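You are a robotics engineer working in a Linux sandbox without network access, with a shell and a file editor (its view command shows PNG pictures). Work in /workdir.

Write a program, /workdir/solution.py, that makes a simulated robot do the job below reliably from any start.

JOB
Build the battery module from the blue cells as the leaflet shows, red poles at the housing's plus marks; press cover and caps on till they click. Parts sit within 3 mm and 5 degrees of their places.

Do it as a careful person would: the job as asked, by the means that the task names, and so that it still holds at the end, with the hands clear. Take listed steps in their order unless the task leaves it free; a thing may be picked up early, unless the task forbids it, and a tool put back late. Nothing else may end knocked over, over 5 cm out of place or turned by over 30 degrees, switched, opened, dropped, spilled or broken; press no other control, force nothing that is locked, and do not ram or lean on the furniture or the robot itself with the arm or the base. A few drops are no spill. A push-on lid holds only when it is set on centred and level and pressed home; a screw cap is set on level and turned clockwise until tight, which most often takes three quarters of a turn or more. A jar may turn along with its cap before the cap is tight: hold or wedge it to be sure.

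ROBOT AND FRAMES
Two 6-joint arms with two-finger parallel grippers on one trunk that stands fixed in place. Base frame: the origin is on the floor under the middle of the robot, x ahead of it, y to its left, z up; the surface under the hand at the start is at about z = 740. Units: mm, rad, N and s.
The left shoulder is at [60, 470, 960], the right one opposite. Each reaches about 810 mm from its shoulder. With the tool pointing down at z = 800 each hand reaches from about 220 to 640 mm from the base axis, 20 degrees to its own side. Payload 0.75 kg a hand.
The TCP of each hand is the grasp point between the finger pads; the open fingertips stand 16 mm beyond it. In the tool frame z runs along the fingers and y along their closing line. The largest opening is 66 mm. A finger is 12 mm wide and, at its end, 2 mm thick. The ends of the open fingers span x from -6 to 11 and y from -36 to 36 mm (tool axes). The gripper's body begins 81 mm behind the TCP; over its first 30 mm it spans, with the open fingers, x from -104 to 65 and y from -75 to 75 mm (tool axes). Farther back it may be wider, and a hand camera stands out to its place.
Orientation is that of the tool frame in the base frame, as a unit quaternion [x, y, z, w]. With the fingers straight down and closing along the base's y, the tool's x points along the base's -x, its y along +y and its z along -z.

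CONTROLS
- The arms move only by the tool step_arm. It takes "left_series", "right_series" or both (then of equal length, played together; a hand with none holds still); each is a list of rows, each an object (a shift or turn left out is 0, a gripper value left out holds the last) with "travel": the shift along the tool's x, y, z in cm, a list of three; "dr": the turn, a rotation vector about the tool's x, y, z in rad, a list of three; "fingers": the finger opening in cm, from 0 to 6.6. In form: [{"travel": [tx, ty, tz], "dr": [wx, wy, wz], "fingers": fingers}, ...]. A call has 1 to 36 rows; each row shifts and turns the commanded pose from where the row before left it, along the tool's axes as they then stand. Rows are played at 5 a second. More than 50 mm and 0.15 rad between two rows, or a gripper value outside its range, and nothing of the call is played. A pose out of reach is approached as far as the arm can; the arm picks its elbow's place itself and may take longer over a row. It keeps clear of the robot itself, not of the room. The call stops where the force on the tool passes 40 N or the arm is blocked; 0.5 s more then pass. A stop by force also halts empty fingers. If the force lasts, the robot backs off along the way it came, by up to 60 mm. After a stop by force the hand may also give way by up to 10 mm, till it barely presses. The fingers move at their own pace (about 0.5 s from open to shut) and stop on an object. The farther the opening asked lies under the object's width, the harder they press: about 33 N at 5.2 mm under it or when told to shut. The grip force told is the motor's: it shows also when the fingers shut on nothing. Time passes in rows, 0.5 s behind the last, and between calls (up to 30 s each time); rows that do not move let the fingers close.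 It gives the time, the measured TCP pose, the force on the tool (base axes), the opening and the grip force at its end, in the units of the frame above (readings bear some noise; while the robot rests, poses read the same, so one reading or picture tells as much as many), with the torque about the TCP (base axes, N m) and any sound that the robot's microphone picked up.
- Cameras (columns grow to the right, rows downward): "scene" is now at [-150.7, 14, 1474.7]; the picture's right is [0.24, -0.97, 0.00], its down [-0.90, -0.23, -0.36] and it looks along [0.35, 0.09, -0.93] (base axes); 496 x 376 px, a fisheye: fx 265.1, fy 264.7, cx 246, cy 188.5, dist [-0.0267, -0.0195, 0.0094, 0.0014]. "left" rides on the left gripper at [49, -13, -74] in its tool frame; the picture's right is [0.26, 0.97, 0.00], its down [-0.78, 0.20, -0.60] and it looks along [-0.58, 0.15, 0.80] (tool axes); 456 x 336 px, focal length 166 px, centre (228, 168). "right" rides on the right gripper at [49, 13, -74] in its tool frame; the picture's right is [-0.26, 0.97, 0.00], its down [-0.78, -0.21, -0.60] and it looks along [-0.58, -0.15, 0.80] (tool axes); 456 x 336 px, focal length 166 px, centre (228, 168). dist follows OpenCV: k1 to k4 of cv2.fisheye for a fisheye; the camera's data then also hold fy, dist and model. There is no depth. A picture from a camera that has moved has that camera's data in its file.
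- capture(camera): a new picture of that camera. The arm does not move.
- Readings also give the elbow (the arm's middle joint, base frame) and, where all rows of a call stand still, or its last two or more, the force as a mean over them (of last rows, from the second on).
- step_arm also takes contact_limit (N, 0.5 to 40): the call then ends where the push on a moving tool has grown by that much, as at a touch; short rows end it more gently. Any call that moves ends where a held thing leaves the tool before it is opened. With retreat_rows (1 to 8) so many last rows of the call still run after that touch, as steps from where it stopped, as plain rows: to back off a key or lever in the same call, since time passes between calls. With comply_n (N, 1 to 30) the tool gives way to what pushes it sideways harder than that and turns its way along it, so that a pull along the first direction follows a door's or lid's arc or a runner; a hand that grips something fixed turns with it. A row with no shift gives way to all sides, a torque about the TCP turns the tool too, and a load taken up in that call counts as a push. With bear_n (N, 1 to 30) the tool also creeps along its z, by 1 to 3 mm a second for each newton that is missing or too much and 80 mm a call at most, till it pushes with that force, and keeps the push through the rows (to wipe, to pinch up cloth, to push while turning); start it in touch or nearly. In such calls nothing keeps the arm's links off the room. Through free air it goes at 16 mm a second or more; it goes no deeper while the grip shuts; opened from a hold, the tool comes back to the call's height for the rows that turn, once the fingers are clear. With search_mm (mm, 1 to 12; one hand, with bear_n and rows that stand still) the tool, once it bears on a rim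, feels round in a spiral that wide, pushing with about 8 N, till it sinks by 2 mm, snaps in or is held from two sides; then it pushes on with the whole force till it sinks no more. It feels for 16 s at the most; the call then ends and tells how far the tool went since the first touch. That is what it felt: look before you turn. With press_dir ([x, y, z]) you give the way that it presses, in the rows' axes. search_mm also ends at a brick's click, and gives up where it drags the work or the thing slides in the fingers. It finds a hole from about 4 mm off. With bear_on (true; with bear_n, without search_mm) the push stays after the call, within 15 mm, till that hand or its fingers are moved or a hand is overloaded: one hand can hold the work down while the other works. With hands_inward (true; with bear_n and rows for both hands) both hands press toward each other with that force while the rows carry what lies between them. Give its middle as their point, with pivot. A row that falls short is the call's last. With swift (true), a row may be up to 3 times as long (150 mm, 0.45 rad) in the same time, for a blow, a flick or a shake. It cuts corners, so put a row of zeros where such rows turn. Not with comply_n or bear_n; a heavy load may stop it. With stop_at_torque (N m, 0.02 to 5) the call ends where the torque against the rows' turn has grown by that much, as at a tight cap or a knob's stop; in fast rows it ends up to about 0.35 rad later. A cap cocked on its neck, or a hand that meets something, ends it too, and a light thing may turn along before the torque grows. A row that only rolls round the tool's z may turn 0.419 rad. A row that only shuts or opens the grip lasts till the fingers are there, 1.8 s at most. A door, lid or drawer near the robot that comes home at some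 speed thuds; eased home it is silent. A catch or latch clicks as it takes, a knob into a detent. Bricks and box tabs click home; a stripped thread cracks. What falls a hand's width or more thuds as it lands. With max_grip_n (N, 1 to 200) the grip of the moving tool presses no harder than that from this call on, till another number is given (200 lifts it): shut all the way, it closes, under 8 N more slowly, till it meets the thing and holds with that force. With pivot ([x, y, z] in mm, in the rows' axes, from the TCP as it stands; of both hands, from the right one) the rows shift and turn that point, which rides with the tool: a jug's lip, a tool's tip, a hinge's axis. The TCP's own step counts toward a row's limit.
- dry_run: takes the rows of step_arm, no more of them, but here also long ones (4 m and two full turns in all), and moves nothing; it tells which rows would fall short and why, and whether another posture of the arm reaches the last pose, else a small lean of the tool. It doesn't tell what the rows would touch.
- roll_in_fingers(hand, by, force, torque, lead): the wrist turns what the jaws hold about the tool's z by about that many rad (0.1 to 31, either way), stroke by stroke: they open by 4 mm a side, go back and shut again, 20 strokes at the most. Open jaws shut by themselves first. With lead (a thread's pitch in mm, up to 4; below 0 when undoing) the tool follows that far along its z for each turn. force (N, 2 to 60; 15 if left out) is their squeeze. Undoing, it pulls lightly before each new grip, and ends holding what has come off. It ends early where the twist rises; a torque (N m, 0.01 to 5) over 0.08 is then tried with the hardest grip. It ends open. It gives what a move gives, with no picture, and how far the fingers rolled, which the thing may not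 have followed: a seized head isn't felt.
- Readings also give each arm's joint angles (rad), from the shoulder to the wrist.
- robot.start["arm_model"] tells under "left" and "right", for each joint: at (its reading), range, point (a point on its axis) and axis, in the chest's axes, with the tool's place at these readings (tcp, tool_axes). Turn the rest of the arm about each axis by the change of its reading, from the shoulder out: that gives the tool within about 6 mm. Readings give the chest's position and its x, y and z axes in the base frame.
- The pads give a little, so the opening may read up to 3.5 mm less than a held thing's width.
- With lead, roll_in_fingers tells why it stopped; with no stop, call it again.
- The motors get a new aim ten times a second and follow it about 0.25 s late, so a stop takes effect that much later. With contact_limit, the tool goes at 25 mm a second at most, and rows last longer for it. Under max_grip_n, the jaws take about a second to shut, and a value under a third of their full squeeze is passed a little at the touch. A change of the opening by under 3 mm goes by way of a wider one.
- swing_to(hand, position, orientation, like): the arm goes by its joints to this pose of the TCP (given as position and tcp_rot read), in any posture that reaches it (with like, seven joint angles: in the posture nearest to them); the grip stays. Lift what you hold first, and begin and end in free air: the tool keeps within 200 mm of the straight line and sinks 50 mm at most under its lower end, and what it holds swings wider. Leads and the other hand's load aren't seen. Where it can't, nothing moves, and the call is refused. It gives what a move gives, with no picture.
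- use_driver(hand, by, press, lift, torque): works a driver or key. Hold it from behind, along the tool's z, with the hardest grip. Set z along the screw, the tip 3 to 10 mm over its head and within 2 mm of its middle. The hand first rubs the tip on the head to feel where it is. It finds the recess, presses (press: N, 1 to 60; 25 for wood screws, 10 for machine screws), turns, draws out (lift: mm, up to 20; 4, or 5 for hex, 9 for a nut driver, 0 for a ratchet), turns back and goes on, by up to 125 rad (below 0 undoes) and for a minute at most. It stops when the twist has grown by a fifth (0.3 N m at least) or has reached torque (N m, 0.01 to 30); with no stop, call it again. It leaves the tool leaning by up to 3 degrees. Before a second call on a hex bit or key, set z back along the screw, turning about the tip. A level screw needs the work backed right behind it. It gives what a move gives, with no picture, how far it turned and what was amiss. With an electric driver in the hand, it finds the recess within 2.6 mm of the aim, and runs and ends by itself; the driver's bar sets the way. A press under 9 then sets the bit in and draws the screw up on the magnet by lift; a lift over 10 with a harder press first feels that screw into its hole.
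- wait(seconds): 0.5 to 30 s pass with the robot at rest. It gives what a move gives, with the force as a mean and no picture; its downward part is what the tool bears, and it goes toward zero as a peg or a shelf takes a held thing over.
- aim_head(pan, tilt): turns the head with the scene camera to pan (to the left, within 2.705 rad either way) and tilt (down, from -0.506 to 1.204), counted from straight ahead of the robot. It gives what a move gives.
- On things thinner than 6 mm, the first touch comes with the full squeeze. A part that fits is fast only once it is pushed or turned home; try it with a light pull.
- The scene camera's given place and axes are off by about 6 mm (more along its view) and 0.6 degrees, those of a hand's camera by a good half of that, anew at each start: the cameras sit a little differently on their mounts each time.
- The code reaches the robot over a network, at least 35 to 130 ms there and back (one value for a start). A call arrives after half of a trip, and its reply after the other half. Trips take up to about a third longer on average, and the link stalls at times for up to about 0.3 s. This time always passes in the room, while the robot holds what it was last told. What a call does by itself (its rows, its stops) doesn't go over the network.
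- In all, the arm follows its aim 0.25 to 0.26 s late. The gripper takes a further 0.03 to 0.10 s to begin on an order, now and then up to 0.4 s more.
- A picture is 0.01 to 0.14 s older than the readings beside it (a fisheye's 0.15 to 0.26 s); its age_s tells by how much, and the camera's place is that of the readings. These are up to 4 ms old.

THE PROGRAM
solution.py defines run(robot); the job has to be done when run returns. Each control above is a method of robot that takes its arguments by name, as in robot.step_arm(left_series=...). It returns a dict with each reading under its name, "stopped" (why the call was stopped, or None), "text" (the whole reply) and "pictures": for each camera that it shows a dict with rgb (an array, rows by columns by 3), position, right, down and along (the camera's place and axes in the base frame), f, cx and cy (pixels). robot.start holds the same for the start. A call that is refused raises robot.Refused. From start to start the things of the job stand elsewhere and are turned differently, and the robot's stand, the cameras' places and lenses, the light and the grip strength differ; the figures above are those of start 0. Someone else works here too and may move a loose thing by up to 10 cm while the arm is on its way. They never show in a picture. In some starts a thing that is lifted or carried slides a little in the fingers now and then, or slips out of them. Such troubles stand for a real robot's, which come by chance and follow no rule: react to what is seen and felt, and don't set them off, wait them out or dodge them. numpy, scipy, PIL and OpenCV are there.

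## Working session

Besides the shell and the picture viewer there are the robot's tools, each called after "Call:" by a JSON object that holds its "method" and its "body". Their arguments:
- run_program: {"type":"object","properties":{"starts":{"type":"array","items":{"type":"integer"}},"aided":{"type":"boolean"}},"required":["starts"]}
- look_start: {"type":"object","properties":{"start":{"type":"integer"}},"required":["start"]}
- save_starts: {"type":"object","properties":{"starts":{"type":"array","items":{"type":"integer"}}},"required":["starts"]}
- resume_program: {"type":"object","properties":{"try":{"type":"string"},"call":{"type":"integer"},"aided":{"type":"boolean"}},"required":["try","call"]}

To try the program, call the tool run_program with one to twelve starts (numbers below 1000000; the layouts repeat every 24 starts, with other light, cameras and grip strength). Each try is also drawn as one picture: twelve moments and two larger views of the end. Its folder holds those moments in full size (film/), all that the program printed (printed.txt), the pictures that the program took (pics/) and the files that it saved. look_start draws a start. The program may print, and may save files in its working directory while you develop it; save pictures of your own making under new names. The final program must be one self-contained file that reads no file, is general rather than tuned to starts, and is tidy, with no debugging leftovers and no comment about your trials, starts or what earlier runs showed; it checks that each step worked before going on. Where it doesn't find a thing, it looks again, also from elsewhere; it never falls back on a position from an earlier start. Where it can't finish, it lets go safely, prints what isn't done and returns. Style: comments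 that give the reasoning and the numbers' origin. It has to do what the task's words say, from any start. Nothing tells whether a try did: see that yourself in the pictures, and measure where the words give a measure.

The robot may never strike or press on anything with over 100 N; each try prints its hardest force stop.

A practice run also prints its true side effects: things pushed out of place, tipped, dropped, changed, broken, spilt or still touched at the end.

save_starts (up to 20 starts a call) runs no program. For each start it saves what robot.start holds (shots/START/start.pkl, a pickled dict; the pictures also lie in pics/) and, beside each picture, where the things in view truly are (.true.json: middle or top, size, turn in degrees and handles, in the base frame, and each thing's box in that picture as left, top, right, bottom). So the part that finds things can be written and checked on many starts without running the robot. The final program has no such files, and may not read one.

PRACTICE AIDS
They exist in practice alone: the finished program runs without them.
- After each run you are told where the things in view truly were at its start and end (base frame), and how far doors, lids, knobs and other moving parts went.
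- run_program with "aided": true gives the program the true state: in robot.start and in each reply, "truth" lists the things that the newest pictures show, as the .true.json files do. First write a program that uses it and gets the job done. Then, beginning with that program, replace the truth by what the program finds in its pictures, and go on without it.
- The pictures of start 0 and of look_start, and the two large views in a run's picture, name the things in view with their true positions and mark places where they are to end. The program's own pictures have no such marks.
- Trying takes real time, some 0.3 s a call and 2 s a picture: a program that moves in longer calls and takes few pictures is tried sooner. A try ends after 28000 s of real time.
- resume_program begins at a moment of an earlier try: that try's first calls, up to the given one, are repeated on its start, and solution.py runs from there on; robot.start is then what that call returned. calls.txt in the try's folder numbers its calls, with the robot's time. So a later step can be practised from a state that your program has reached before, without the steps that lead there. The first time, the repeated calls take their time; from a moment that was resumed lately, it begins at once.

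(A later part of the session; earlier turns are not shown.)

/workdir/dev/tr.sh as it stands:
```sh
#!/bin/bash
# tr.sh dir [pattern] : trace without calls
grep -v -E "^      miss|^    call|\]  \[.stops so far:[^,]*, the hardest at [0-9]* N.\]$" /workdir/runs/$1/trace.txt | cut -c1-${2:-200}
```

```bash
cd /workdir; dev/tr.sh 019_start150 200 | grep -v CALL | sed -n 1,22p; echo; dev/tr.sh 019_start153 200 | grep -v "CALL.*stops so far:[0-9], the hardest at [0-9]* N.\]" | grep -B7 -A9 "carrier does not sit"; echo;  dev/tr.sh 019_start158 200 | grep -B8 -A6 -E "silver strap does not sit|don't get down" | grep -v CALL
```

```text
SURVEY [] [486.  56. 789.] cpu 27
 ROOM carrier [596. -47. 756.] up1.00 right cost 14.0 home False stop [ 417. -376.] rough True w59 lean 35
    look#1 carrier held=False ok=True pres 0.85 agree 0.79 d [ 0.2  0.2 -0.8] [-0.1  0.4  0.1] true [104. 110.  10.] yaw 5 tilt 3 err [-0.2 -0.2  0.1]
    look#2 carrier held=True ok=True pres 0.83 agree 0.06/0.80 d [ 8.8 -1.4  1. ] [ 1.8 -0.2 -2. ] true [ 96. 117.  50.] yaw -12 tilt 4 err [0.4 0.1 0.6]
    look#3 carrier held=True ok=True pres 0.75 agree 0.78 d [-0.1  0.  -0.1] [-0.1  0.1 -0. ] true [ 422. -139.   90.] yaw 26 tilt 18 err [ 0.8 -0.1  1.2]
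    look#4 carrier held=False ok=True pres 0.67 agree 0.05/0.09/0.45 d [ 11.3  -4.6 -10.8] [ 34.2 -17.3   6.9] true [ 414. -142.    3.] yaw 26 tilt 0 err [16.7 -2.7 25.6]
 ROOM carrier [ 344. -375.  773.] up0.79 left cost inf home False stop None rough False w58.4 lean 38
 LEG cell [331. 216. 790.] up1.00 left cost 1.7 home True stop None rough False w56 lean 12
    look#5 cell held=False ok=True pres 1.33 agree 0.76 d [ 1.4 -0.2 -0.3] [ 0.2 -1.   0. ] true [-162. -154.   45.] yaw -32 tilt 0 err [ 0.6  0.4 -1. ]
    look#6 cell held=True ok=True pres 1.42 agree 0.72 d [ 0.3 -1.   0. ] [-0.5 -0.4 -0.1] true [-161. -154.   90.] yaw -32 tilt 0 err [ 0.5  1.3 -0.6]
    look#7 cell held=True ok=True pres 1.28 agree 0.74 d [0.  0.  0.7] [-0.1 -0.   0.2] true [-77.   1. 167.] yaw 0 tilt 1 err [ 1.2 -1.  -0.1]
    look#8 cell held=True ok=True pres 1.26 agree 0.72 d [ 0.2  0.2 -1.1] [ 0.3 -0.2  0. ] true [-75.   1. 116.] yaw 0 tilt 1 err [ 1.3 -1.1 -2.2]
   down [ 0.4 -1.3  0.4]
   down [-0.1 -1.7 -0.2]
    look#9 cell held=True ok=True pres 1.09 agree 0.61 d [0.2 0.7 0.8] [ 0.3 -0.1 -0. ] true [-75.   1.  55.] yaw 0 tilt 1 err [ 1.6 -0.8 -0.6]
   held misfit 0.40
    look#10 cell held=False ok=True pres 0.68 agree 0.71/0.69 d [-0.3  2.   1.4] [ 1.1 -0.3  0.4] true [-75.   1.  55.] yaw 0 tilt 0 err [0.8 0.5 0.8]
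   misfit 0.55 [1.2 2.8 1.3]
 LEG cell [534. 532. 791.] up1.00 left cost 0.4 home True stop None rough False w56 lean 22
    look#11 cell held=False ok=True pres 0.46 agree 0.61 d [ 0.2 -0.6  1. ] [-0.3  0.  -0.4] true [-477.   51.   45.] yaw -9 tilt 0 err [ 0.8 -0.5  1.2]
    look#12 cell held=True ok=True pres 0.56 agree 0.74 d [-0.5 -0.1 -0.5] [-0.2  0.1  0. ] true [-476.   51.   90.] yaw -9 tilt 0 err [ 0.7 -0.1  1.1]
    look#13 cell held=True ok=True pres 1.10 agree 0.79 d [-0.6 -0.3  0.1] [-0.2  0.3 -0.2] true [-15.  -3. 162.] yaw -1 tilt 1 err [ 1.1 -0.3  0.2]

   down [0.8 0.6 6.5]
    CALL#254 t673 r n1 {'bear_n': 8, 'search_mm': 4} gap57.3 F[-9 -8  8]  ['the right tool went since the first touch:[0.2, -0.6, 0.0]']
   searched [ 0.  -0.3  6.9]
    look#62 carrier held=True ok=True pres 0.63 agree 0.58 d [ 0.2 -0.  -0.1] [0.1 0.1 0. ] true [  0.   0. 109.] yaw 1 tilt 0 err [0.8 0.7 0.7]
   held misfit 2.34
    look#63 carrier held=False ok=True pres 0.56 agree 0.87 d [-1.1 -0.3 -4.7] [ 0.4  0.5 -1.7] true [  0.  -1. 103.] yaw -1 tilt 0 err [-0.3  1.3  1.9]
   misfit 1.01 [-0.5 -0.1  1.9]
Setback: the carrier does not sit in its place
 LEG copper strap [ 482. -394.  745.] up1.00 right cost 1.8 home True stop None rough False w12.8 lean 27
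    look#64 copper strap held=False ok=True pres 0.95 agree 0.92 d [-0.3  0.1  0. ] [ 0.6 -0.5 -1.8] true [349. -22.  -1.] yaw 69 tilt 0 err [ 0.1 -0.6  0. ]
    look#65 copper strap held=True ok=True pres 0.91 agree 0.89 d [ 0.3  0.  -0.2] [ 0.6 -1.7 -0.3] true [350. -23.  46.] yaw 70 tilt 0 err [-0.8 -0.  -1.1]
    look#66 copper strap held=True ok=True pres 0.49 agree 0.72 d [-0.2 -0.1 -0.6] [-0.4 -0.4 -0.4] true [-59.  14. 123.] yaw 1 tilt 1 err [-0.5  1.6 -0.8]
   down [-0.6 -0.7 -1.7]
    look#67 copper strap held=True ok=True pres 0.49 agree 0.81 d [-0.1 -0.  -0.5] [ 0.1 -0.3 -0.5] true [-60.  15. 104.] yaw 1 tilt 1 err [ 0.3  0.9 -1.5]
   held misfit 0.44
    look#68 copper strap held=False ok=True pres 0.60 agree 0.85 d [ 0.1 -0.2  0.5] [-0.5  0.  -0.5] true [-60.  15. 104.] yaw 1 tilt 0 err [ 0.2  1.  -1. ]
   misfit 0.28 [-0.5  0.1 -0.8]

    look#83 copper strap held=True ok=True pres 0.78 agree 0.82 d [0.  0.2 0.3] [ 0.1  0.5 -0.5] true [-31. -19. 128.] yaw 1 tilt 2 err [-0.5  0.3  0.4]
   down [-0.1  1.2  1. ]
    look#84 copper strap held=True ok=True pres 0.64 agree 0.89 d [-0.1  0.3  0.5] [-0.   0.9 -0.5] true [-30. -16. 105.] yaw 1 tilt 3 err [-0.7  0.5  0.2]
   held misfit 0.54
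    look#85 copper strap held=False ok=True pres 0.65 agree 0.91 d [-0.2 -0.2  0.1] [ 0.1  0.3 -0.4] true [-30. -16. 104.] yaw 1 tilt 0 err [-1.   0.3  1.2]
   misfit 0.58 [-1.3  0.2  1.4]
 LEG copper strap [345. -37. 745.] up1.00 right cost 3.7 home True stop None rough False w8.6 lean 12
    look#86 copper strap held=False ok=True pres 0.89 agree 0.94 d [-0.2 -0.2  0.1] [-0.   0.1  0.1] true [ 47. -85.  -1.] yaw -7 tilt 0 err [-1.5 -0.4  0.2]
Setback: the fingers don't get down to the copper strap
 LEG copper strap [345. -37. 745.] up1.00 right cost 3.8 home True stop None rough False w8.6 lean 12
    look#87 copper strap held=False ok=True pres 0.93 agree 0.78 d [ 0.6  0.6 -0.4] [-0.4 -0.1  0.6] true [ 47. -85.  -1.] yaw -7 tilt 0 err [-0.9  0.2 -0.2]
    look#88 copper strap held=True ok=True pres 0.90 agree 0.70/0.85 d [-0.3  0.8  0.8] [-6.7 -1.6 -0.4] true [ 44. -85.  44.] yaw -6 tilt 0 err [-0.5  1.   0.1]
    look#89 copper strap held=True ok=True pres 0.85 agree 0.98 d [-0.1 -0.   0. ] [ 0.6 -0.5 -0.4] true [ 31. -15. 126.] yaw 2 tilt 7 err [-1.   0.8  0.5]
   down [1.4 0.2 2.2]
    look#90 copper strap held=True ok=True pres 0.80 agree 0.86 d [ 0.1  0.2 -0.3] [0.3 0.  0.2] true [ 30. -17. 105.] yaw 3 tilt 7 err [-0.9  1.3  0.1]
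--
    look#101 silver strap held=False ok=True pres 0.97 agree 0.85/0.86 d [ 0.3  0.5 -0.1] [ 0.2 -0.3  0.2] true [104. 121.  -1.] yaw -83 tilt 0 err [0.2 0.1 0.2]
    look#102 silver strap held=True ok=True pres 0.85 agree 0.78 d [-1.6  0.1  1.3] [-0.2 -0.6  0.2] true [102. 123.  43.] yaw -82 tilt 1 err [-0.1 -1.   1. ]
    look#103 silver strap held=True ok=True pres 0.34 agree 0.77 d [ 0.  -0.2  0.3] [ 0.8  0.4 -0.2] true [ 88. -16. 133.] yaw -1 tilt 2 err [-1.2 -0.3  0.7]
   down [ 0.1 -0.2  1.3]
    look#104 silver strap held=True ok=True pres 0.21 agree 0.77 d [ 0.6 -0.3  0.8] [ 1.3 -0.  -0.1] true [ 90. -16. 104.] yaw 0 tilt 2 err [-1.2  0.7  2.1]
   held misfit 0.78
    look#105 silver strap held=False ok=True pres 0.02 agree 0.79 d [0.4 0.8 0.6] [ 0.4 -0.6 -2.2] true [ 91. -16. 104.] yaw 0 tilt 1 err [-2.6 -0.1  2.7]
   misfit 1.02 [1.2 0.6 2.9]
Setback: the silver strap does not sit in its place
 LEG cover [ 472. -236.  748.] up1.00 right cost 0.4 home True stop None rough False w58.2 lean 12
    look#106 cover held=False ok=True pres 0.97 agree 0.77 d [ 0.  -0.3 -0.1] [ 0.7 -0.3 -0. ] true [245.  41.   2.] yaw 74 tilt 0 err [ 0.4 -0.5  0.4]
    look#107 cover held=True ok=True pres 0.96 agree 0.86 d [0.9 0.1 0.1] [ 0.6 -0.1  0.4] true [246.  40.  46.] yaw 74 tilt 0 err [ 0.8 -0.4 -0.1]
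    look#108 cover held=True ok=True pres 0.74 agree 0.84 d [-0.1  0.  -0.1] [ 0.4  0.1 -0.1] true [ -1.  -3. 129.] yaw 0 tilt 1 err [-0.1  0.1  0.6]
   down [0.  0.5 1.1]
```

```bash
cd /workdir; dev/tr.sh 019_start157 180 | grep -B5 -A4 -E "Setback" | cut -c1-180 | head -70; for d in runs/019_*; do grep -A30 "LEG carrier.*home True" $d/trace.txt | grep -E "down|misfit|searched" | head -3 | tr '\n' ' ' | cut -c1-200; echo; done
```

```text
    look#16 cell held=False ok=True pres 0.92 agree 0.89 d [ 0.3 -0.5 -0. ] [-0.3 -0.1  0.3] true [-15.   1.  55.] yaw 0 tilt 0 err [ 1.3 -0.5 -0.6]
   misfit 0.19 [ 1.9  0.5 -0.1]
 LEG cell [335. 112. 759.] up-0.03 right cost 1.9 home True stop None rough False w56 lean 54
    look#17 cell held=False ok=True pres 1.54 agree 0.71 d [-0.7 -0.2 -0.5] [0.2 0.7 1. ] true [-116. -143.   13.] yaw -85 tilt 90 err [-0.2  1.6  0.4]
    CALL#98 t260 r n3  gap0.0 F[0 0 0] stopped in row 1 (right hand): the held thing left the tool; the commanded pose is now the measured one ['stopped in row 1 (right hand):the h
Setback: stopped in row 1 (right hand): the held thing left the tool; the commanded pose is now the measured one
SEARCHED cell [341.3  79.3   0. ] -> [([532.0, 145.0, 783.0], np.float64(0.68)), ([452.0, 331.0, 796.0], np.float64(1.0)), ([527.0, 304.0, 796.0], np.float64(1.0)), ([345.0, 111.0,
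 LEG cell [527. 304. 796.] up1.00 left cost 2.4 home True stop None rough False w56 lean 39
    look#18 cell held=False ok=True pres 1.71 agree 0.68 d [-0.5 -0.6 -0. ] [-0.2 -0.3  0.5] true [-306.   50.   51.] yaw 0 tilt 0 err [ 0.8  1.7 -0.9]
    CALL#113 t308 l n7  gap0.0 F[ 3 -2  1] stopped in row 7 (left hand): the held thing left the tool; the commanded pose is now the measured one ['stopped in row 7 (left hand):the
Setback: stopped in row 7 (left hand): the held thing left the tool; the commanded pose is now the measured one
SEARCHED cell [528.2 297.3   0. ] -> [([532.0, 144.0, 783.0], np.float64(0.68)), ([452.0, 331.0, 796.0], np.float64(1.0)), ([345.0, 111.0, 757.0], np.float64(-0.0)), ([528.0, 303.0
 LEG cell [528. 303. 797.] up1.00 left cost 2.5 home True stop None rough False w56 lean 37
    look#19 cell held=False ok=True pres 1.70 agree 0.73 d [ 0.3  0.9 -1. ] [ 1.1 -0.5 -0.5] true [-306.   51.   51.] yaw 0 tilt 0 err [ 0.9  1.4 -1.1]
    look#20 cell held=True ok=True pres 1.73 agree 0.70 d [ 2.2 -0.4  0.7] [-0.  -1.9  0.2] true [-307.   51.   96.] yaw 0 tilt 0 err [ 0.9  1.2 -0.3]
--
   down [0.8 0.3 7. ]
    CALL#235 t608 r n1 {'bear_n': 8, 'search_mm': 4} gap57.4 F[-6 -2 10]  ['the right tool went since the first touch:[0.0, 2.6, -2.3]']
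   searched [0.4 3.9 5.9]
    look#56 carrier held=True ok=True pres 0.45 agree 0.55 d [-0.   0.  -0.2] [-0.2 -1.3  0. ] true [ -4.   0. 108.] yaw -1 tilt 0 err [0.3 0.8 0.5]
   held misfit 2.01
Setback: something is in the way of the right hand
 LEG carrier [478.   1. 854.] up1.00 left cost 2.7 home True stop None rough False w58.4 lean 30
    look#57 carrier held=False ok=True pres 0.34 agree 0.66 d [ 0.9  2.8 -0.2] [ 1.2 -0.1  1.1] true [ -3.   4. 108.] yaw 0 tilt 0 err [ 0.3 -0.5  0.3]
    look#58 carrier held=True ok=True pres 0.20 agree 0.63 d [ 0.6 -0.   0.3] [-1.7  0.2  0.2] true [ -3.   2. 150.] yaw 0 tilt 1 err [ 0.  -0.3  0.2]
    look#59 carrier held=True ok=True pres 0.22 agree 0.72 d [ 0.1  0.  -0. ] [ 0.1  0.  -0. ] true [ -1.   0. 128.] yaw 0 tilt 0 err [ 0.3  0.6 -0.2]
--
   held misfit 0.28
    look#71 copper strap held=False ok=True pres 0.44 agree 0.78 d [-0.9 -0.3 -0.2] [-0.3 -0.8 -0.1] true [  0.  15. 104.] yaw -1 tilt 0 err [ 0.4  0.8 -0.8]
   misfit 0.26 [-0.5  0.3 -0.6]
 LEG copper strap [ 401. -411.  745.] up1.00 right cost 1.2 home True stop None rough False w12.8 lean 22
    look#72 copper strap held=False ok=False pres -0.97 agree 0.00/-1.00/-1.00 d [0. 0. 0.] [0. 0. 0.] true [ 462. -159.   -1.] yaw -87 tilt 0 err [-54.1  79.6   1. ]
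Setback: the copper strap is not where it was
SEARCHED copper strap [ 408.2 -413.7  757.2] -> [([364.0, 117.0, 745.0], np.float64(1.0)), ([321.0, -465.0, 745.0], np.float64(1.0)), ([434.0, -470.0, 745.0], np.float64(1.0))]  tr
 LEG copper strap [ 434. -470.  745.] up1.00 right cost 1.2 home True stop None rough False w12.8 lean 22
    look#73 copper strap held=False ok=True pres 0.95 agree 0.90/0.96 d [ 0.8 -0.3  0.1] [ 0.4 -0.1  0.7] true [466. -46.  -1.] yaw 56 tilt 0 err [ 0.4 -1.   1.1]
    look#74 copper strap held=True ok=True pres 0.87 agree 0.83 d [-0.4  0.1 -0.8] [ 0.4 -1.1 -0.6] true [467. -48.  43.] yaw 56 tilt 0 err [ 0.  -0.4  0.5]
--
   held misfit 0.28
    look#77 copper strap held=False ok=True pres 0.65 agree 0.94 d [-0.1  0.   0.3] [ 0.  -0.6  0.2] true [ 59.  16. 104.] yaw 0 tilt 0 err [0.1 0.8 0.7]
   misfit 0.40 [ 0.9 -0.4  0.9]
 LEG copper strap [364. 117. 745.] up1.00 left cost 1.2 home True stop None rough False w12.8 lean 12
    look#78 copper strap held=False ok=True pres 0.97 agree 0.00/0.86 d [13.   6.4  0.4] [ 2.4 -2.7  5.7] true [-128. -101.   -1.] yaw -81 tilt 0 err [0.5 0.9 0.8]
Setback: the copper strap lies otherwise than was thought
 LEG copper strap [377. 124. 745.] up1.00 left cost 1.4 home True stop None rough False w12.8 lean 15
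    look#79 copper strap held=False ok=True pres 0.96 agree 0.84 d [-0.  -0.3 -0.5] [-0.7  0.8 -0.3] true [-128. -101.   -1.] yaw -81 tilt 0 err [0.8 1.1 0.2]
    look#80 copper strap held=True ok=True pres 0.92 agree 0.84 d [-0.3 -0.1 -0.7] [-0.3  1.6  0.2] true [-127. -100.   44.] yaw -82 tilt 0 err [ 0.8  0.7 -1.3]
    look#81 copper strap held=True ok=True pres 0.74 agree 0.81 d [-0.1  0.   0.3] [-0.3 -2.4  0.2] true [-30. -16. 126.] yaw 1 tilt 1 err [-0.4  0.7 -0.2]
   down [1.1 0.1 0. ]    held misfit 0.22    misfit 0.29 [-0.1  0.5 -0.1] 

   down [1.  0.1 9.4]    held misfit 3.53    down [-1.4  3.3  7.3] 

   down [ 0.7 -0.2  1.1]    held misfit 0.22    misfit 0.21 [ 0.3  0.5 -0.1] 

   down [0.2 0.  0.4]    held misfit 0.26    misfit 0.31 [-0.3  0.8  0.4] 

   down [ 0.4  0.8 -0. ]    held misfit 0.30    misfit 0.24 [ 0.1  0.7 -0. ] 

   down [1.9 0.6 8. ]    held misfit 2.97    down [1.2 1.2 7.2] 

   down [-0.8  0.9  0. ]    held misfit 0.22    misfit 0.12 [-0.1 -0.1 -0.1] 

   down [1.1 0.3 6.4]    held misfit 2.34    misfit 0.55 [-0.8  0.3  1.3] 

   down [0.9 0.9 5.1]    held misfit 2.07    misfit 0.36 [0.6 0.1 0.6] 

   down [1.1 0.4 8.6]    held misfit 3.23    down [0.8 0.3 7. ] 

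   down [-0.8  0.7 -0.1]    held misfit 0.24    misfit 0.21 [-0.5 -0.3 -0.2] 

   down [-0.1  0.5 -0.4]    held misfit 0.38    misfit 0.21 [-0.6  0.6 -0.4] 
```

```bash
cd /workdir && wc -l src/*.py
```

```text
   151 src/a_geometry.py
   239 src/b_shapes.py
   253 src/c_pictures.py
   532 src/d_world.py
   225 src/e_plans.py
   203 src/f_arms.py
   433 src/g_job.py
  2036 total
```

```bash
cd /workdir && cat src/a_geometry.py src/b_shapes.py
```

```text
"""Builds the battery module as its leaflet shows.

Every part is described by a few convex solids. The program finds those solids in the pictures and fits them, together
with the errors of the arms and cameras, in one Kalman filter. A planner picks a grasp that works both where a part lies
and where it belongs, with stops on the mat where no single grasp does. Units: mm, rad, N; poses are 4 x 4 matrices.
"""
from copy import deepcopy
from dataclasses import dataclass, field, replace
from functools import cached_property
from itertools import product

import cv2
import numpy as np
from scipy.spatial import ConvexHull
from scipy.spatial.transform import Rotation

TABLE = 740.0
SIDES = ("left", "right")
X, Y, Z = np.eye(3)
DEG = np.pi / 180


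class Setback(Exception):
    """A step did not work out; the part is looked for again and the step is repeated."""

    def __init__(self, what, tries=1):
        super().__init__(what)
        self.tries = tries      # how many of the step's tries this uses up


# ---------------------------------------------------------------------------------------------------------------- poses

def frame(rot=np.eye(3), pos=(0, 0, 0)):
    rot, pos = np.asarray(rot), np.asarray(pos, float)
    pose = np.zeros(np.broadcast_shapes(rot.shape[:-2], pos.shape[:-1]) + (4, 4))
    pose[..., :3, :3], pose[..., :3, 3], pose[..., 3, 3] = rot, pos, 1
    return pose


def shift(pos):
    return frame(pos=pos)


def turn(axis, angle):
    vectors = np.multiply.outer(angle, axis)
    return frame(Rotation.from_rotvec(vectors.reshape(-1, 3)).as_matrix().reshape(vectors.shape + (3,)))


def inv(pose):
    rot = pose[..., :3, :3].swapaxes(-1, -2)
    return frame(rot, -(rot @ pose[..., :3, 3:])[..., 0])


def apply(pose, points):
    return points @ pose[..., :3, :3].swapaxes(-1, -2) + pose[..., None, :3, 3]


def twist(step):
    """The pose for six numbers: a shift and a rotation vector."""
    step = np.array(step, float)
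    return frame(Rotation.from_rotvec(step[..., 3:]).as_matrix(), step[..., :3])


def untwist(pose):
    return np.concatenate([pose[..., :3, 3], Rotation.from_matrix(pose[..., :3, :3]).as_rotvec()], -1)


def adjoint(pose):
    """Carries a small twist from the pose's own axes into those that the pose is given in."""
    rot = pose[:3, :3]
    return np.block([[rot, np.cross(pose[:3, 3], rot.T).T], [np.zeros((3, 3)), rot]])


def spread(mm, degrees):
    """Six standard deviations from one or three for the shift and one or three for the turn."""
    return np.r_[np.ones(3) * mm, np.ones(3) * degrees * DEG]


def unit(vectors):
    return vectors / (np.linalg.norm(vectors, axis=-1, keepdims=True) + 1e-12)


def grid(*axes):
    return np.stack(np.meshgrid(*axes, indexing="ij"), -1).reshape(-1, len(axes)).astype(float)


def ramp(value, none, full):
    return np.clip((value - none) / (full - none), 0, 1)


def both(value):
    return -value, value


# ------------------------------------------------------------------------------------------------------- arm kinematics
# Lengths and joint ranges are those of robot.start["arm_model"]. The left arm's three roll joints count the other way
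# round; the program flips them when it reads them, so that one set of formulas serves both arms.

SHOULDER = {"left": np.array([60.0, 470, 960]), "right": np.array([60.0, -470, 960])}
UPPER_ARM = np.array([59.5, 0, 300])
FOREARM = 300.0
HAND = 199.75
LINKS = (np.zeros(3), np.zeros(3), UPPER_ARM, FOREARM * Z, np.zeros(3), np.zeros(3))
AXES = (Z, Y, Y, Z, Y, Z)
DOWN = turn(Y, np.pi)


def read_joints(reply, side):
    sense = -1 if side == "left" else 1
    return np.delete(reply[side + "_joint angles"], 2) * np.array([sense, 1, 1, sense, 1, sense])


def chain(joints):
    """The frames of the six joints and of the tool, seen from the shoulder."""
    frames = [np.eye(4)]
    for link, axis, angle in zip(LINKS, AXES, np.moveaxis(joints, -1, 0)):
        frames.append(frames[-1] @ shift(link) @ turn(axis, angle))
    return frames[1:] + [frames[-1] @ shift(HAND * Z)]


def jacobian(joints):
    """The tool's twist, in its own axes, for a turn of each joint."""
    *frames, tool = chain(joints)
    return np.array([adjoint(inv(tool) @ joint)[:, 3:] @ axis for joint, axis in zip(frames, AXES)]).T


def solve_joints(tool):
    """Joint angles for tool poses seen from the shoulder: elbow up, wrist bent downward.

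    A pose out of reach gives a straight elbow, which strain() rules out.
    """
    wrist = tool[..., :3, 3] - HAND * tool[..., :3, 2]
    upper, kink = np.linalg.norm(UPPER_ARM), np.arctan2(UPPER_ARM[0], UPPER_ARM[2])
    bend = np.arccos(np.clip(((wrist ** 2).sum(-1) - upper ** 2 - FOREARM ** 2) / (2 * upper * FOREARM), -1, 1))
    swing = np.arctan2(wrist[..., 1], wrist[..., 0])
    lean = (np.arctan2(np.hypot(wrist[..., 0], wrist[..., 1]), wrist[..., 2])
            - np.arctan2(FOREARM * np.sin(bend), upper + FOREARM * np.cos(bend)))
    rest = turn(Y, -lean - bend) @ turn(Z, -swing) @ tool
    return np.stack([swing, lean - kink, bend + kink, np.arctan2(rest[..., 1, 2], rest[..., 0, 2]),
                     np.arccos(np.clip(rest[..., 2, 2], -1, 1)), np.arctan2(rest[..., 2, 1], -rest[..., 2, 0])], -1)


def strain(joints):
    """0 for an easy posture, 1 at the border of the usable ones.

    The borders are the joints' ranges, and a nearly straight elbow or wrist, where the arm follows its rows badly.
    """
    low = np.array([-2.0, -1.7, 0.5, -2.95, 0.25, -2.95])
    high = np.array([2.0, 1.217, 2.9, 2.95, 2.13, 2.95])
    margin = np.array([0.2, 0.1, 0.45, 0.3, 0.35, 0.2])
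    return np.maximum(1 - np.minimum(joints - low, high - joints) / margin, 0).max(-1)


# --------------------------------------------------------------------------------------------------------------- shapes

UNKNOWN, MAT, BLUE, RED, BLACK, GREY, WHITE, COPPER, YELLOW, PRINT, FINGER, HOLE = range(12)
OUTLOOKS = unit(np.array([way for way in grid(*[np.arange(-5, 6, 2)] * 3) if abs(way).max() == 5]))


def disc(x, y, radius, heights, corners=12):
    """A prism that stands in for a cylinder; its corners lie as far outside the circle as its sides lie inside."""
    angles = np.arange(corners) * 2 * np.pi / corners
    radius = radius * 2 / (1 + np.cos(np.pi / corners))
    return np.array([(x + radius * np.cos(a), y + radius * np.sin(a), z) for z in heights for a in angles])


class Shape:
    """Convex solids, each given by its corners and its paint. Solids painted HOLE are cut out of the first one."""

    def __init__(self, solids):
        self.solids = [corners for corners, _ in solids]
        self.paints = np.array([paint for _, paint in solids])
        edges, planes, triangles = [], [], []
        for corners, paint in solids:
            hull = ConvexHull(corners)
            normals = hull.equations[:, :3]
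            for face, (triangle, neighbours) in enumerate(zip(hull.simplices, hull.neighbors)):
                triangles.append((corners[triangle], normals[face], paint))
                edges += [corners[np.delete(triangle, k)] for k, other in enumerate(neighbours)
                          if other > face and normals[face] @ normals[other] < 0.9995]
            planes.append(hull.equations[np.unique(hull.equations.round(4), axis=0, return_index=True)[1]])
        self.edges = np.array(edges)
        self.planes = np.array([np.resize(p, (max(map(len, planes)), 4)) for p in planes], np.float32)
        self.centres = np.array([(c.min(0) + c.max(0)) / 2 for c in self.solids])
        self.radii = np.array([np.linalg.norm(c - m, axis=1).max() for c, m in zip(self.solids, self.centres)])
        self.corners = np.vstack(self.solids)
        self.middle = (self.corners.min(0) + self.corners.max(0)) / 2
        self.radius = np.linalg.norm(self.corners - self.middle, axis=1).max()
        self.strew_spots(*map(np.array, zip(*triangles)))

    def strew_spots(self, triangles, normals, paints, count=500):
        """Spots spread evenly over the surface, and from which of the OUTLOOKS the shape itself leaves each in view."""
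        sides = triangles[:, 1:] - triangles[:, :1]
        areas = np.linalg.norm(np.cross(sides[:, 0], sides[:, 1]), axis=1) / 2
        index = np.arange(count)
        face = np.searchsorted(np.cumsum(areas), (index + 0.5) / count * areas.sum())
        weights = np.outer(index, (0.7549, 0.5698)) % 1        # a low-discrepancy sequence leaves no clumps
        weights = np.where(weights.sum(1, keepdims=True) > 1, 1 - weights, weights)
        spots = triangles[face, 0] + np.einsum("nk,nkc->nc", weights, sides[face])
        in_view = np.array([abs(self.cast(eye, unit(spots - eye))[0] - np.linalg.norm(spots - eye, axis=1)) < 0.05
                            for eye in self.middle + 6 * self.radius * OUTLOOKS])
        outer = in_view.any(0) & (paints[face] != HOLE)
        self.spots, self.normals, self.spot_paints = spots[outer], normals[face[outer]], paints[face[outer]]
        self.in_view, self.spot_area = in_view[:, outer], areas.sum() / count

    def cast(self, eye, rays):
        """Distance, paint and normal where each unit ray from the eye meets the shape."""
        depth, paint, normal = np.full(len(rays), np.inf), np.zeros(len(rays), int), np.zeros((len(rays), 3))
        towards = self.centres - eye
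        along = rays @ towards.T
        ray, solid = np.nonzero((along ** 2 > (towards ** 2).sum(1) - self.radii ** 2) & (along > -self.radii))
        planes, each = self.planes[solid], np.arange(len(ray))
        slope = (planes[..., :3] @ rays[ray, :, None].astype(np.float32))[..., 0]
        slope[np.abs(slope) < 1e-9] = 1e-9
        meet = -(self.planes @ np.append(eye, 1).astype(np.float32))[solid] / slope
        way_in, way_out = np.where(slope < 0, meet, -np.inf).argmax(1), np.where(slope > 0, meet, np.inf).argmin(1)
        enter, leave, facing = meet[each, way_in], meet[each, way_out], planes[each, way_in, :3]
        hit = (enter < leave) & (enter > 0)
        bore = hit & (self.paints[solid] == HOLE)
        if bore.any():
            through = np.full(len(rays), -1)
            through[ray[bore]] = each[bore]
            hole = through[ray]
            cut = (solid == 0) & (hole >= 0) & (enter >= enter[hole]) & (enter < leave[hole])
            enter[cut], facing[cut] = leave[hole[cut]], -planes[hole[cut], way_out[hole[cut]], :3]
            hit &= (enter < leave) & ~bore
        order = each[hit][np.argsort(-enter[hit])]      # the nearest solid is written last
        depth[ray[order]], paint[ray[order]], normal[ray[order]] = enter[order], self.paints[solid[order]], facing[order]
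        return depth, paint, normal


def cast(scene, rays):
    """Like Shape.cast, for a list of (shape, pose seen from the camera)."""
    depth, paint, normal = np.full(len(rays), np.inf), np.zeros(len(rays), int), np.zeros((len(rays), 3))
    for shape, pose in scene:
        middle = pose[:3, :3] @ shape.middle + pose[:3, 3]
        clear = middle @ middle - shape.radius ** 2
        near = np.flatnonzero(rays @ middle > (np.sqrt(clear) if clear > 0 else -np.inf))
        if len(near):
            distance, colour, facing = shape.cast(inv(pose)[:3, 3], rays[near] @ pose[:3, :3])
            front = distance < depth[near]
            near = near[front]
            depth[near], paint[near], normal[near] = distance[front], colour[front], facing[front] @ pose[:3, :3].T
    return depth, paint, normal


# All sizes below were measured on close-up pictures. A part's origin is the middle of its underside; built in, its x
# runs along the row of cells from the plus end to the minus end, and its -y faces the marks on the housing's front.

PITCH = 30.0
SLOTS = (np.arange(6) - 2.5) * PITCH
POLE = 16.0             # the two rows of studs lie this far from the middle line
END_STUD = 105.0
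PEG = 75.0              # the cover clicks onto two pegs of the carrier
FLOOR = 4.0             # of the housing
CELL_HEIGHT = 90.0


def cell_solids():
    solids = [(grid(both(12.45), both(28), (0, 89.7)), BLUE),
              (grid(both(8.4), (-28.1, -27), (67.5, 85.6)), RED),
              (grid((12, 12.55), both(22.2), (34, 64.7)), GREY)]
    for sign, pad, collar in ((-1, RED, GREY), (1, BLACK, COPPER)):
        solids += [(grid(both(12.1), (sign * 4.2, sign * 27.9), (89.5, 90.2)), pad),
                   (disc(0, sign * POLE, 5.6, (90, 94.7)), collar), (disc(0, sign * POLE, 2.4, (94, 101), 8), GREY)]
    return solids


def housing_solids():
    solids = [(grid(both(90), both(32), (0, FLOOR)), BLACK), (grid(both(140), both(54.5), (-6, 0)), GREY)]
    for sign in both(1):
        solids += [(grid(both(118.5), (sign * 30, sign * 32.2), (0, 49)), BLACK),
                   (grid((sign * 90, sign * 118.5), both(29.9), (0, 94)), GREY),
                   (grid((sign * 118, sign * 132), both(24.6), (0, 16.5)), YELLOW)]
        solids += [(grid((sign * 94, sign * 118), (y * 33, y * 46.3), (0, 17)), YELLOW) for y in both(1)]
    solids += [(grid((x - 0.55, x + 0.55), both(31), (0, 48.8)), BLACK) for x in SLOTS[1:] - PITCH / 2]
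    solids += [(disc(x, 30, 12.3, (-32.3, -31))[:, [0, 2, 1]], GREY if slot % 2 else RED)
               for slot, x in enumerate(SLOTS)]
    return solids


def carrier_solids():
    solids = [(grid(both(118.8), both(29.2), (0, 3.8)), WHITE)]
    solids += [(disc(x, y, 6.7, (-0.01, 3.81)), HOLE) for x in SLOTS for y in both(POLE)]
    for sign, mark in ((-1, RED), (1, BLACK)):
        solids += [(disc(sign * END_STUD, 14, 10.6, (3.5, 3.9)), mark),
                   (disc(sign * END_STUD, -POLE, 6.8, (3.5, 4.6)), GREY),
                   (disc(sign * END_STUD, -POLE, 2.4, (4, 18), 8), GREY),
                   (disc(sign * PEG, 0, 2.2, (3.5, 9), 8), WHITE)]
    return solids


def strap_solids(paint):
    return [(grid(both(22.4), both(6.4), (0, 2)), paint), (grid(both(4.3), both(6.4), (1.9, 10.2)), paint),
            *[(disc(x, 0, 3.3, (-0.01, 2.01)), HOLE) for x in both(PITCH / 2)]]


def cover_solids():
    solids = [(grid(both(83.1), both(29.1), (13.5, 16)), COPPER)]
    for sign in both(1):
        warning = [(sign * x, sign * y, z) for x, y in ((22.7, -18), (57.3, -18), (40, 13.2)) for z in (15, 16.1)]
        solids += [(grid(both(83.1), (sign * 26.6, sign * 29.1), (0, 13.6)), COPPER), (np.array(warning), YELLOW)]
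    return solids


def cap_solids(paint):
    return [(disc(0, 0, 7.75, (0, 19.6), 16), paint)]


def tray_solids():
    solids = [(grid(both(114.4), both(114.4), (0, 6)), GREY)]
    for x, y, sign in grid((-85, 0, 85), both(70), both(1)):
        solids += [(grid((x + sign * 14, x + sign * 17), (y - 33, y + 33), (5, 25.7)), GREY),
                   (grid((x - 17, x + 17), (y + sign * 30, y + sign * 33), (5, 25.7)), GREY)]
    return solids


def rack_solids():
    return [(grid(both(90), (36.5, 40.4), (0, 3.5)), GREY),
            *[(grid((x - 4.8, x + 4.8), both(40), (0, 11.5)), GREY) for x in both(90)]]


def leaflet_solids():
    return [(np.array([(x, y, z) for x in both(210) for y, z in ((-94, 0), (54, 266), (96, 0))], float), PRINT)]


def bin_solids():
    profile = ((65, -98, 0), (75, -117, 45), (75, -117, 68), (75, -65, 125), (75, 117, 125), (68, 113, 0))
    return [(np.array([(sign * x, y, z) for x, y, z in profile for sign in both(1)], float), PRINT)]


def finger_solids(sign):
    """One finger as its camera sees it, in the tool's axes with the jaws shut; the second solid is a generous mask."""
    blade = [(8.5, 0.1, 16.3), (8.5, 0.6, 16.3), (-1.5, 0.1, 16.3), (-1.5, 0.6, 16.3), (-27.5, 7.2, -56),
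             (20, 7.2, -56), (17.7, 22.5, -31), (-19, 22.5, -31), (20, 22.5, -56), (-27, 22.5, -56)]
    root = [(x, y, z) for x in (-27, 22) for y, z in ((10, -28), (30, -31), (50, -44), (70, -62), (5, -66))]
    return [(np.array(corners, float) * (1, sign, 1), FINGER) for corners in (blade, root)]


FINGERS = [Shape(finger_solids(sign)) for sign in both(1)]


@dataclass(eq=False)
class Kind:
    name: str
    shape: Shape
    paint: int                                      # what it mostly looks like
    rests: list = field(default_factory=lambda: [np.eye(4)])       # the ways it can lie, the usual ones first
    usual: int = 1                                  # how many of these are usual
    count: int = 1
    mass: float = 0.0                               # kg, where the arm notices it
    lookalikes: list = ()                           # changes of pose that only small details give away; first, none
    holes: np.ndarray = None                        # where studs pass through it
    studs: np.ndarray = None

    def resting(self, rest, place, yaw):
        """Poses of the part lying that way with its middle over the given places."""
        anchor = rest[..., :3, :3] @ self.shape.middle
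        anchor[..., 2] = (rest[..., 2, :3] @ self.shape.corners.T).min(-1)
        return shift(place) @ turn(Z, yaw) @ shift(-anchor) @ rest


def tipped(axis, *degrees):
    return [turn(axis, angle * DEG) for angle in degrees]


FLIPS = tipped(X, 0, 180) + tipped(Y, 180) + tipped(Z, 180)
HOUSING = Kind("housing", Shape(housing_solids()), BLACK)
TRAY = Kind("tray", Shape(tray_solids()), GREY)
RACK = Kind("rack", Shape(rack_solids()), GREY)
LEAFLET = Kind("leaflet", Shape(leaflet_solids()), PRINT)
BIN = Kind("bin", Shape(bin_solids()), PRINT)
CLIPBOARD = Kind("clipboard", Shape([(grid(both(114), both(160), (0, 5)), PRINT)]), PRINT)
CELL = Kind("cell", Shape(cell_solids()), BLUE, tipped(Y, 0, 90, -90, 45, -45) + tipped(X, 90, -90), 5, 6, 0.48,
            [shift(CELL_HEIGHT / 2 * Z) @ flip @ shift(-CELL_HEIGHT / 2 * Z) for flip in FLIPS],
            studs=grid([0], both(POLE), [96]))
CARRIER = Kind("carrier", Shape(carrier_solids()), WHITE, tipped(X, 0, 163),      # on its back it rests on its studs
               lookalikes=[shift((x, 0, 1.9)) @ flip @ shift(-1.9 * Z) for x in (0, -PITCH, PITCH) for flip in FLIPS],
               holes=grid(SLOTS, both(POLE), [2]),
               studs=np.r_[grid(both(END_STUD), [-POLE], [10]), grid(both(PEG), [0], [8])])
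COVER = Kind("cover", Shape(cover_solids()), COPPER, tipped(X, 0, 180), holes=grid(both(PEG), [0], [10]))
STRAP_HOLES = grid(both(PITCH / 2), [0], [1])
STRAP_RESTS = tipped(X, 0, 90) + tipped(Y, 156)     # on its back a strap rests on the hump and one end
COPPER_STRAP = Kind("copper strap", Shape(strap_solids(COPPER)), COPPER, STRAP_RESTS, 1, 5, holes=STRAP_HOLES)
SILVER_STRAP = Kind("silver strap", Shape(strap_solids(GREY)), GREY, STRAP_RESTS, 1, 2, holes=STRAP_HOLES)
RED_CAP = Kind("red cap", Shape(cap_solids(RED)), RED, tipped(X, 0, 90), holes=np.array([10 * Z]))
BLACK_CAP = Kind("black cap", Shape(cap_solids(BLACK)), BLACK, tipped(X, 0, 90), holes=np.array([10 * Z]))
FIXTURES = (HOUSING, TRAY, RACK, LEAFLET, BIN, CLIPBOARD)
PARTS = (CELL, CARRIER, COVER, COPPER_STRAP, RED_CAP, SILVER_STRAP, BLACK_CAP)
SMALL = (COPPER_STRAP, SILVER_STRAP, RED_CAP, BLACK_CAP)
```

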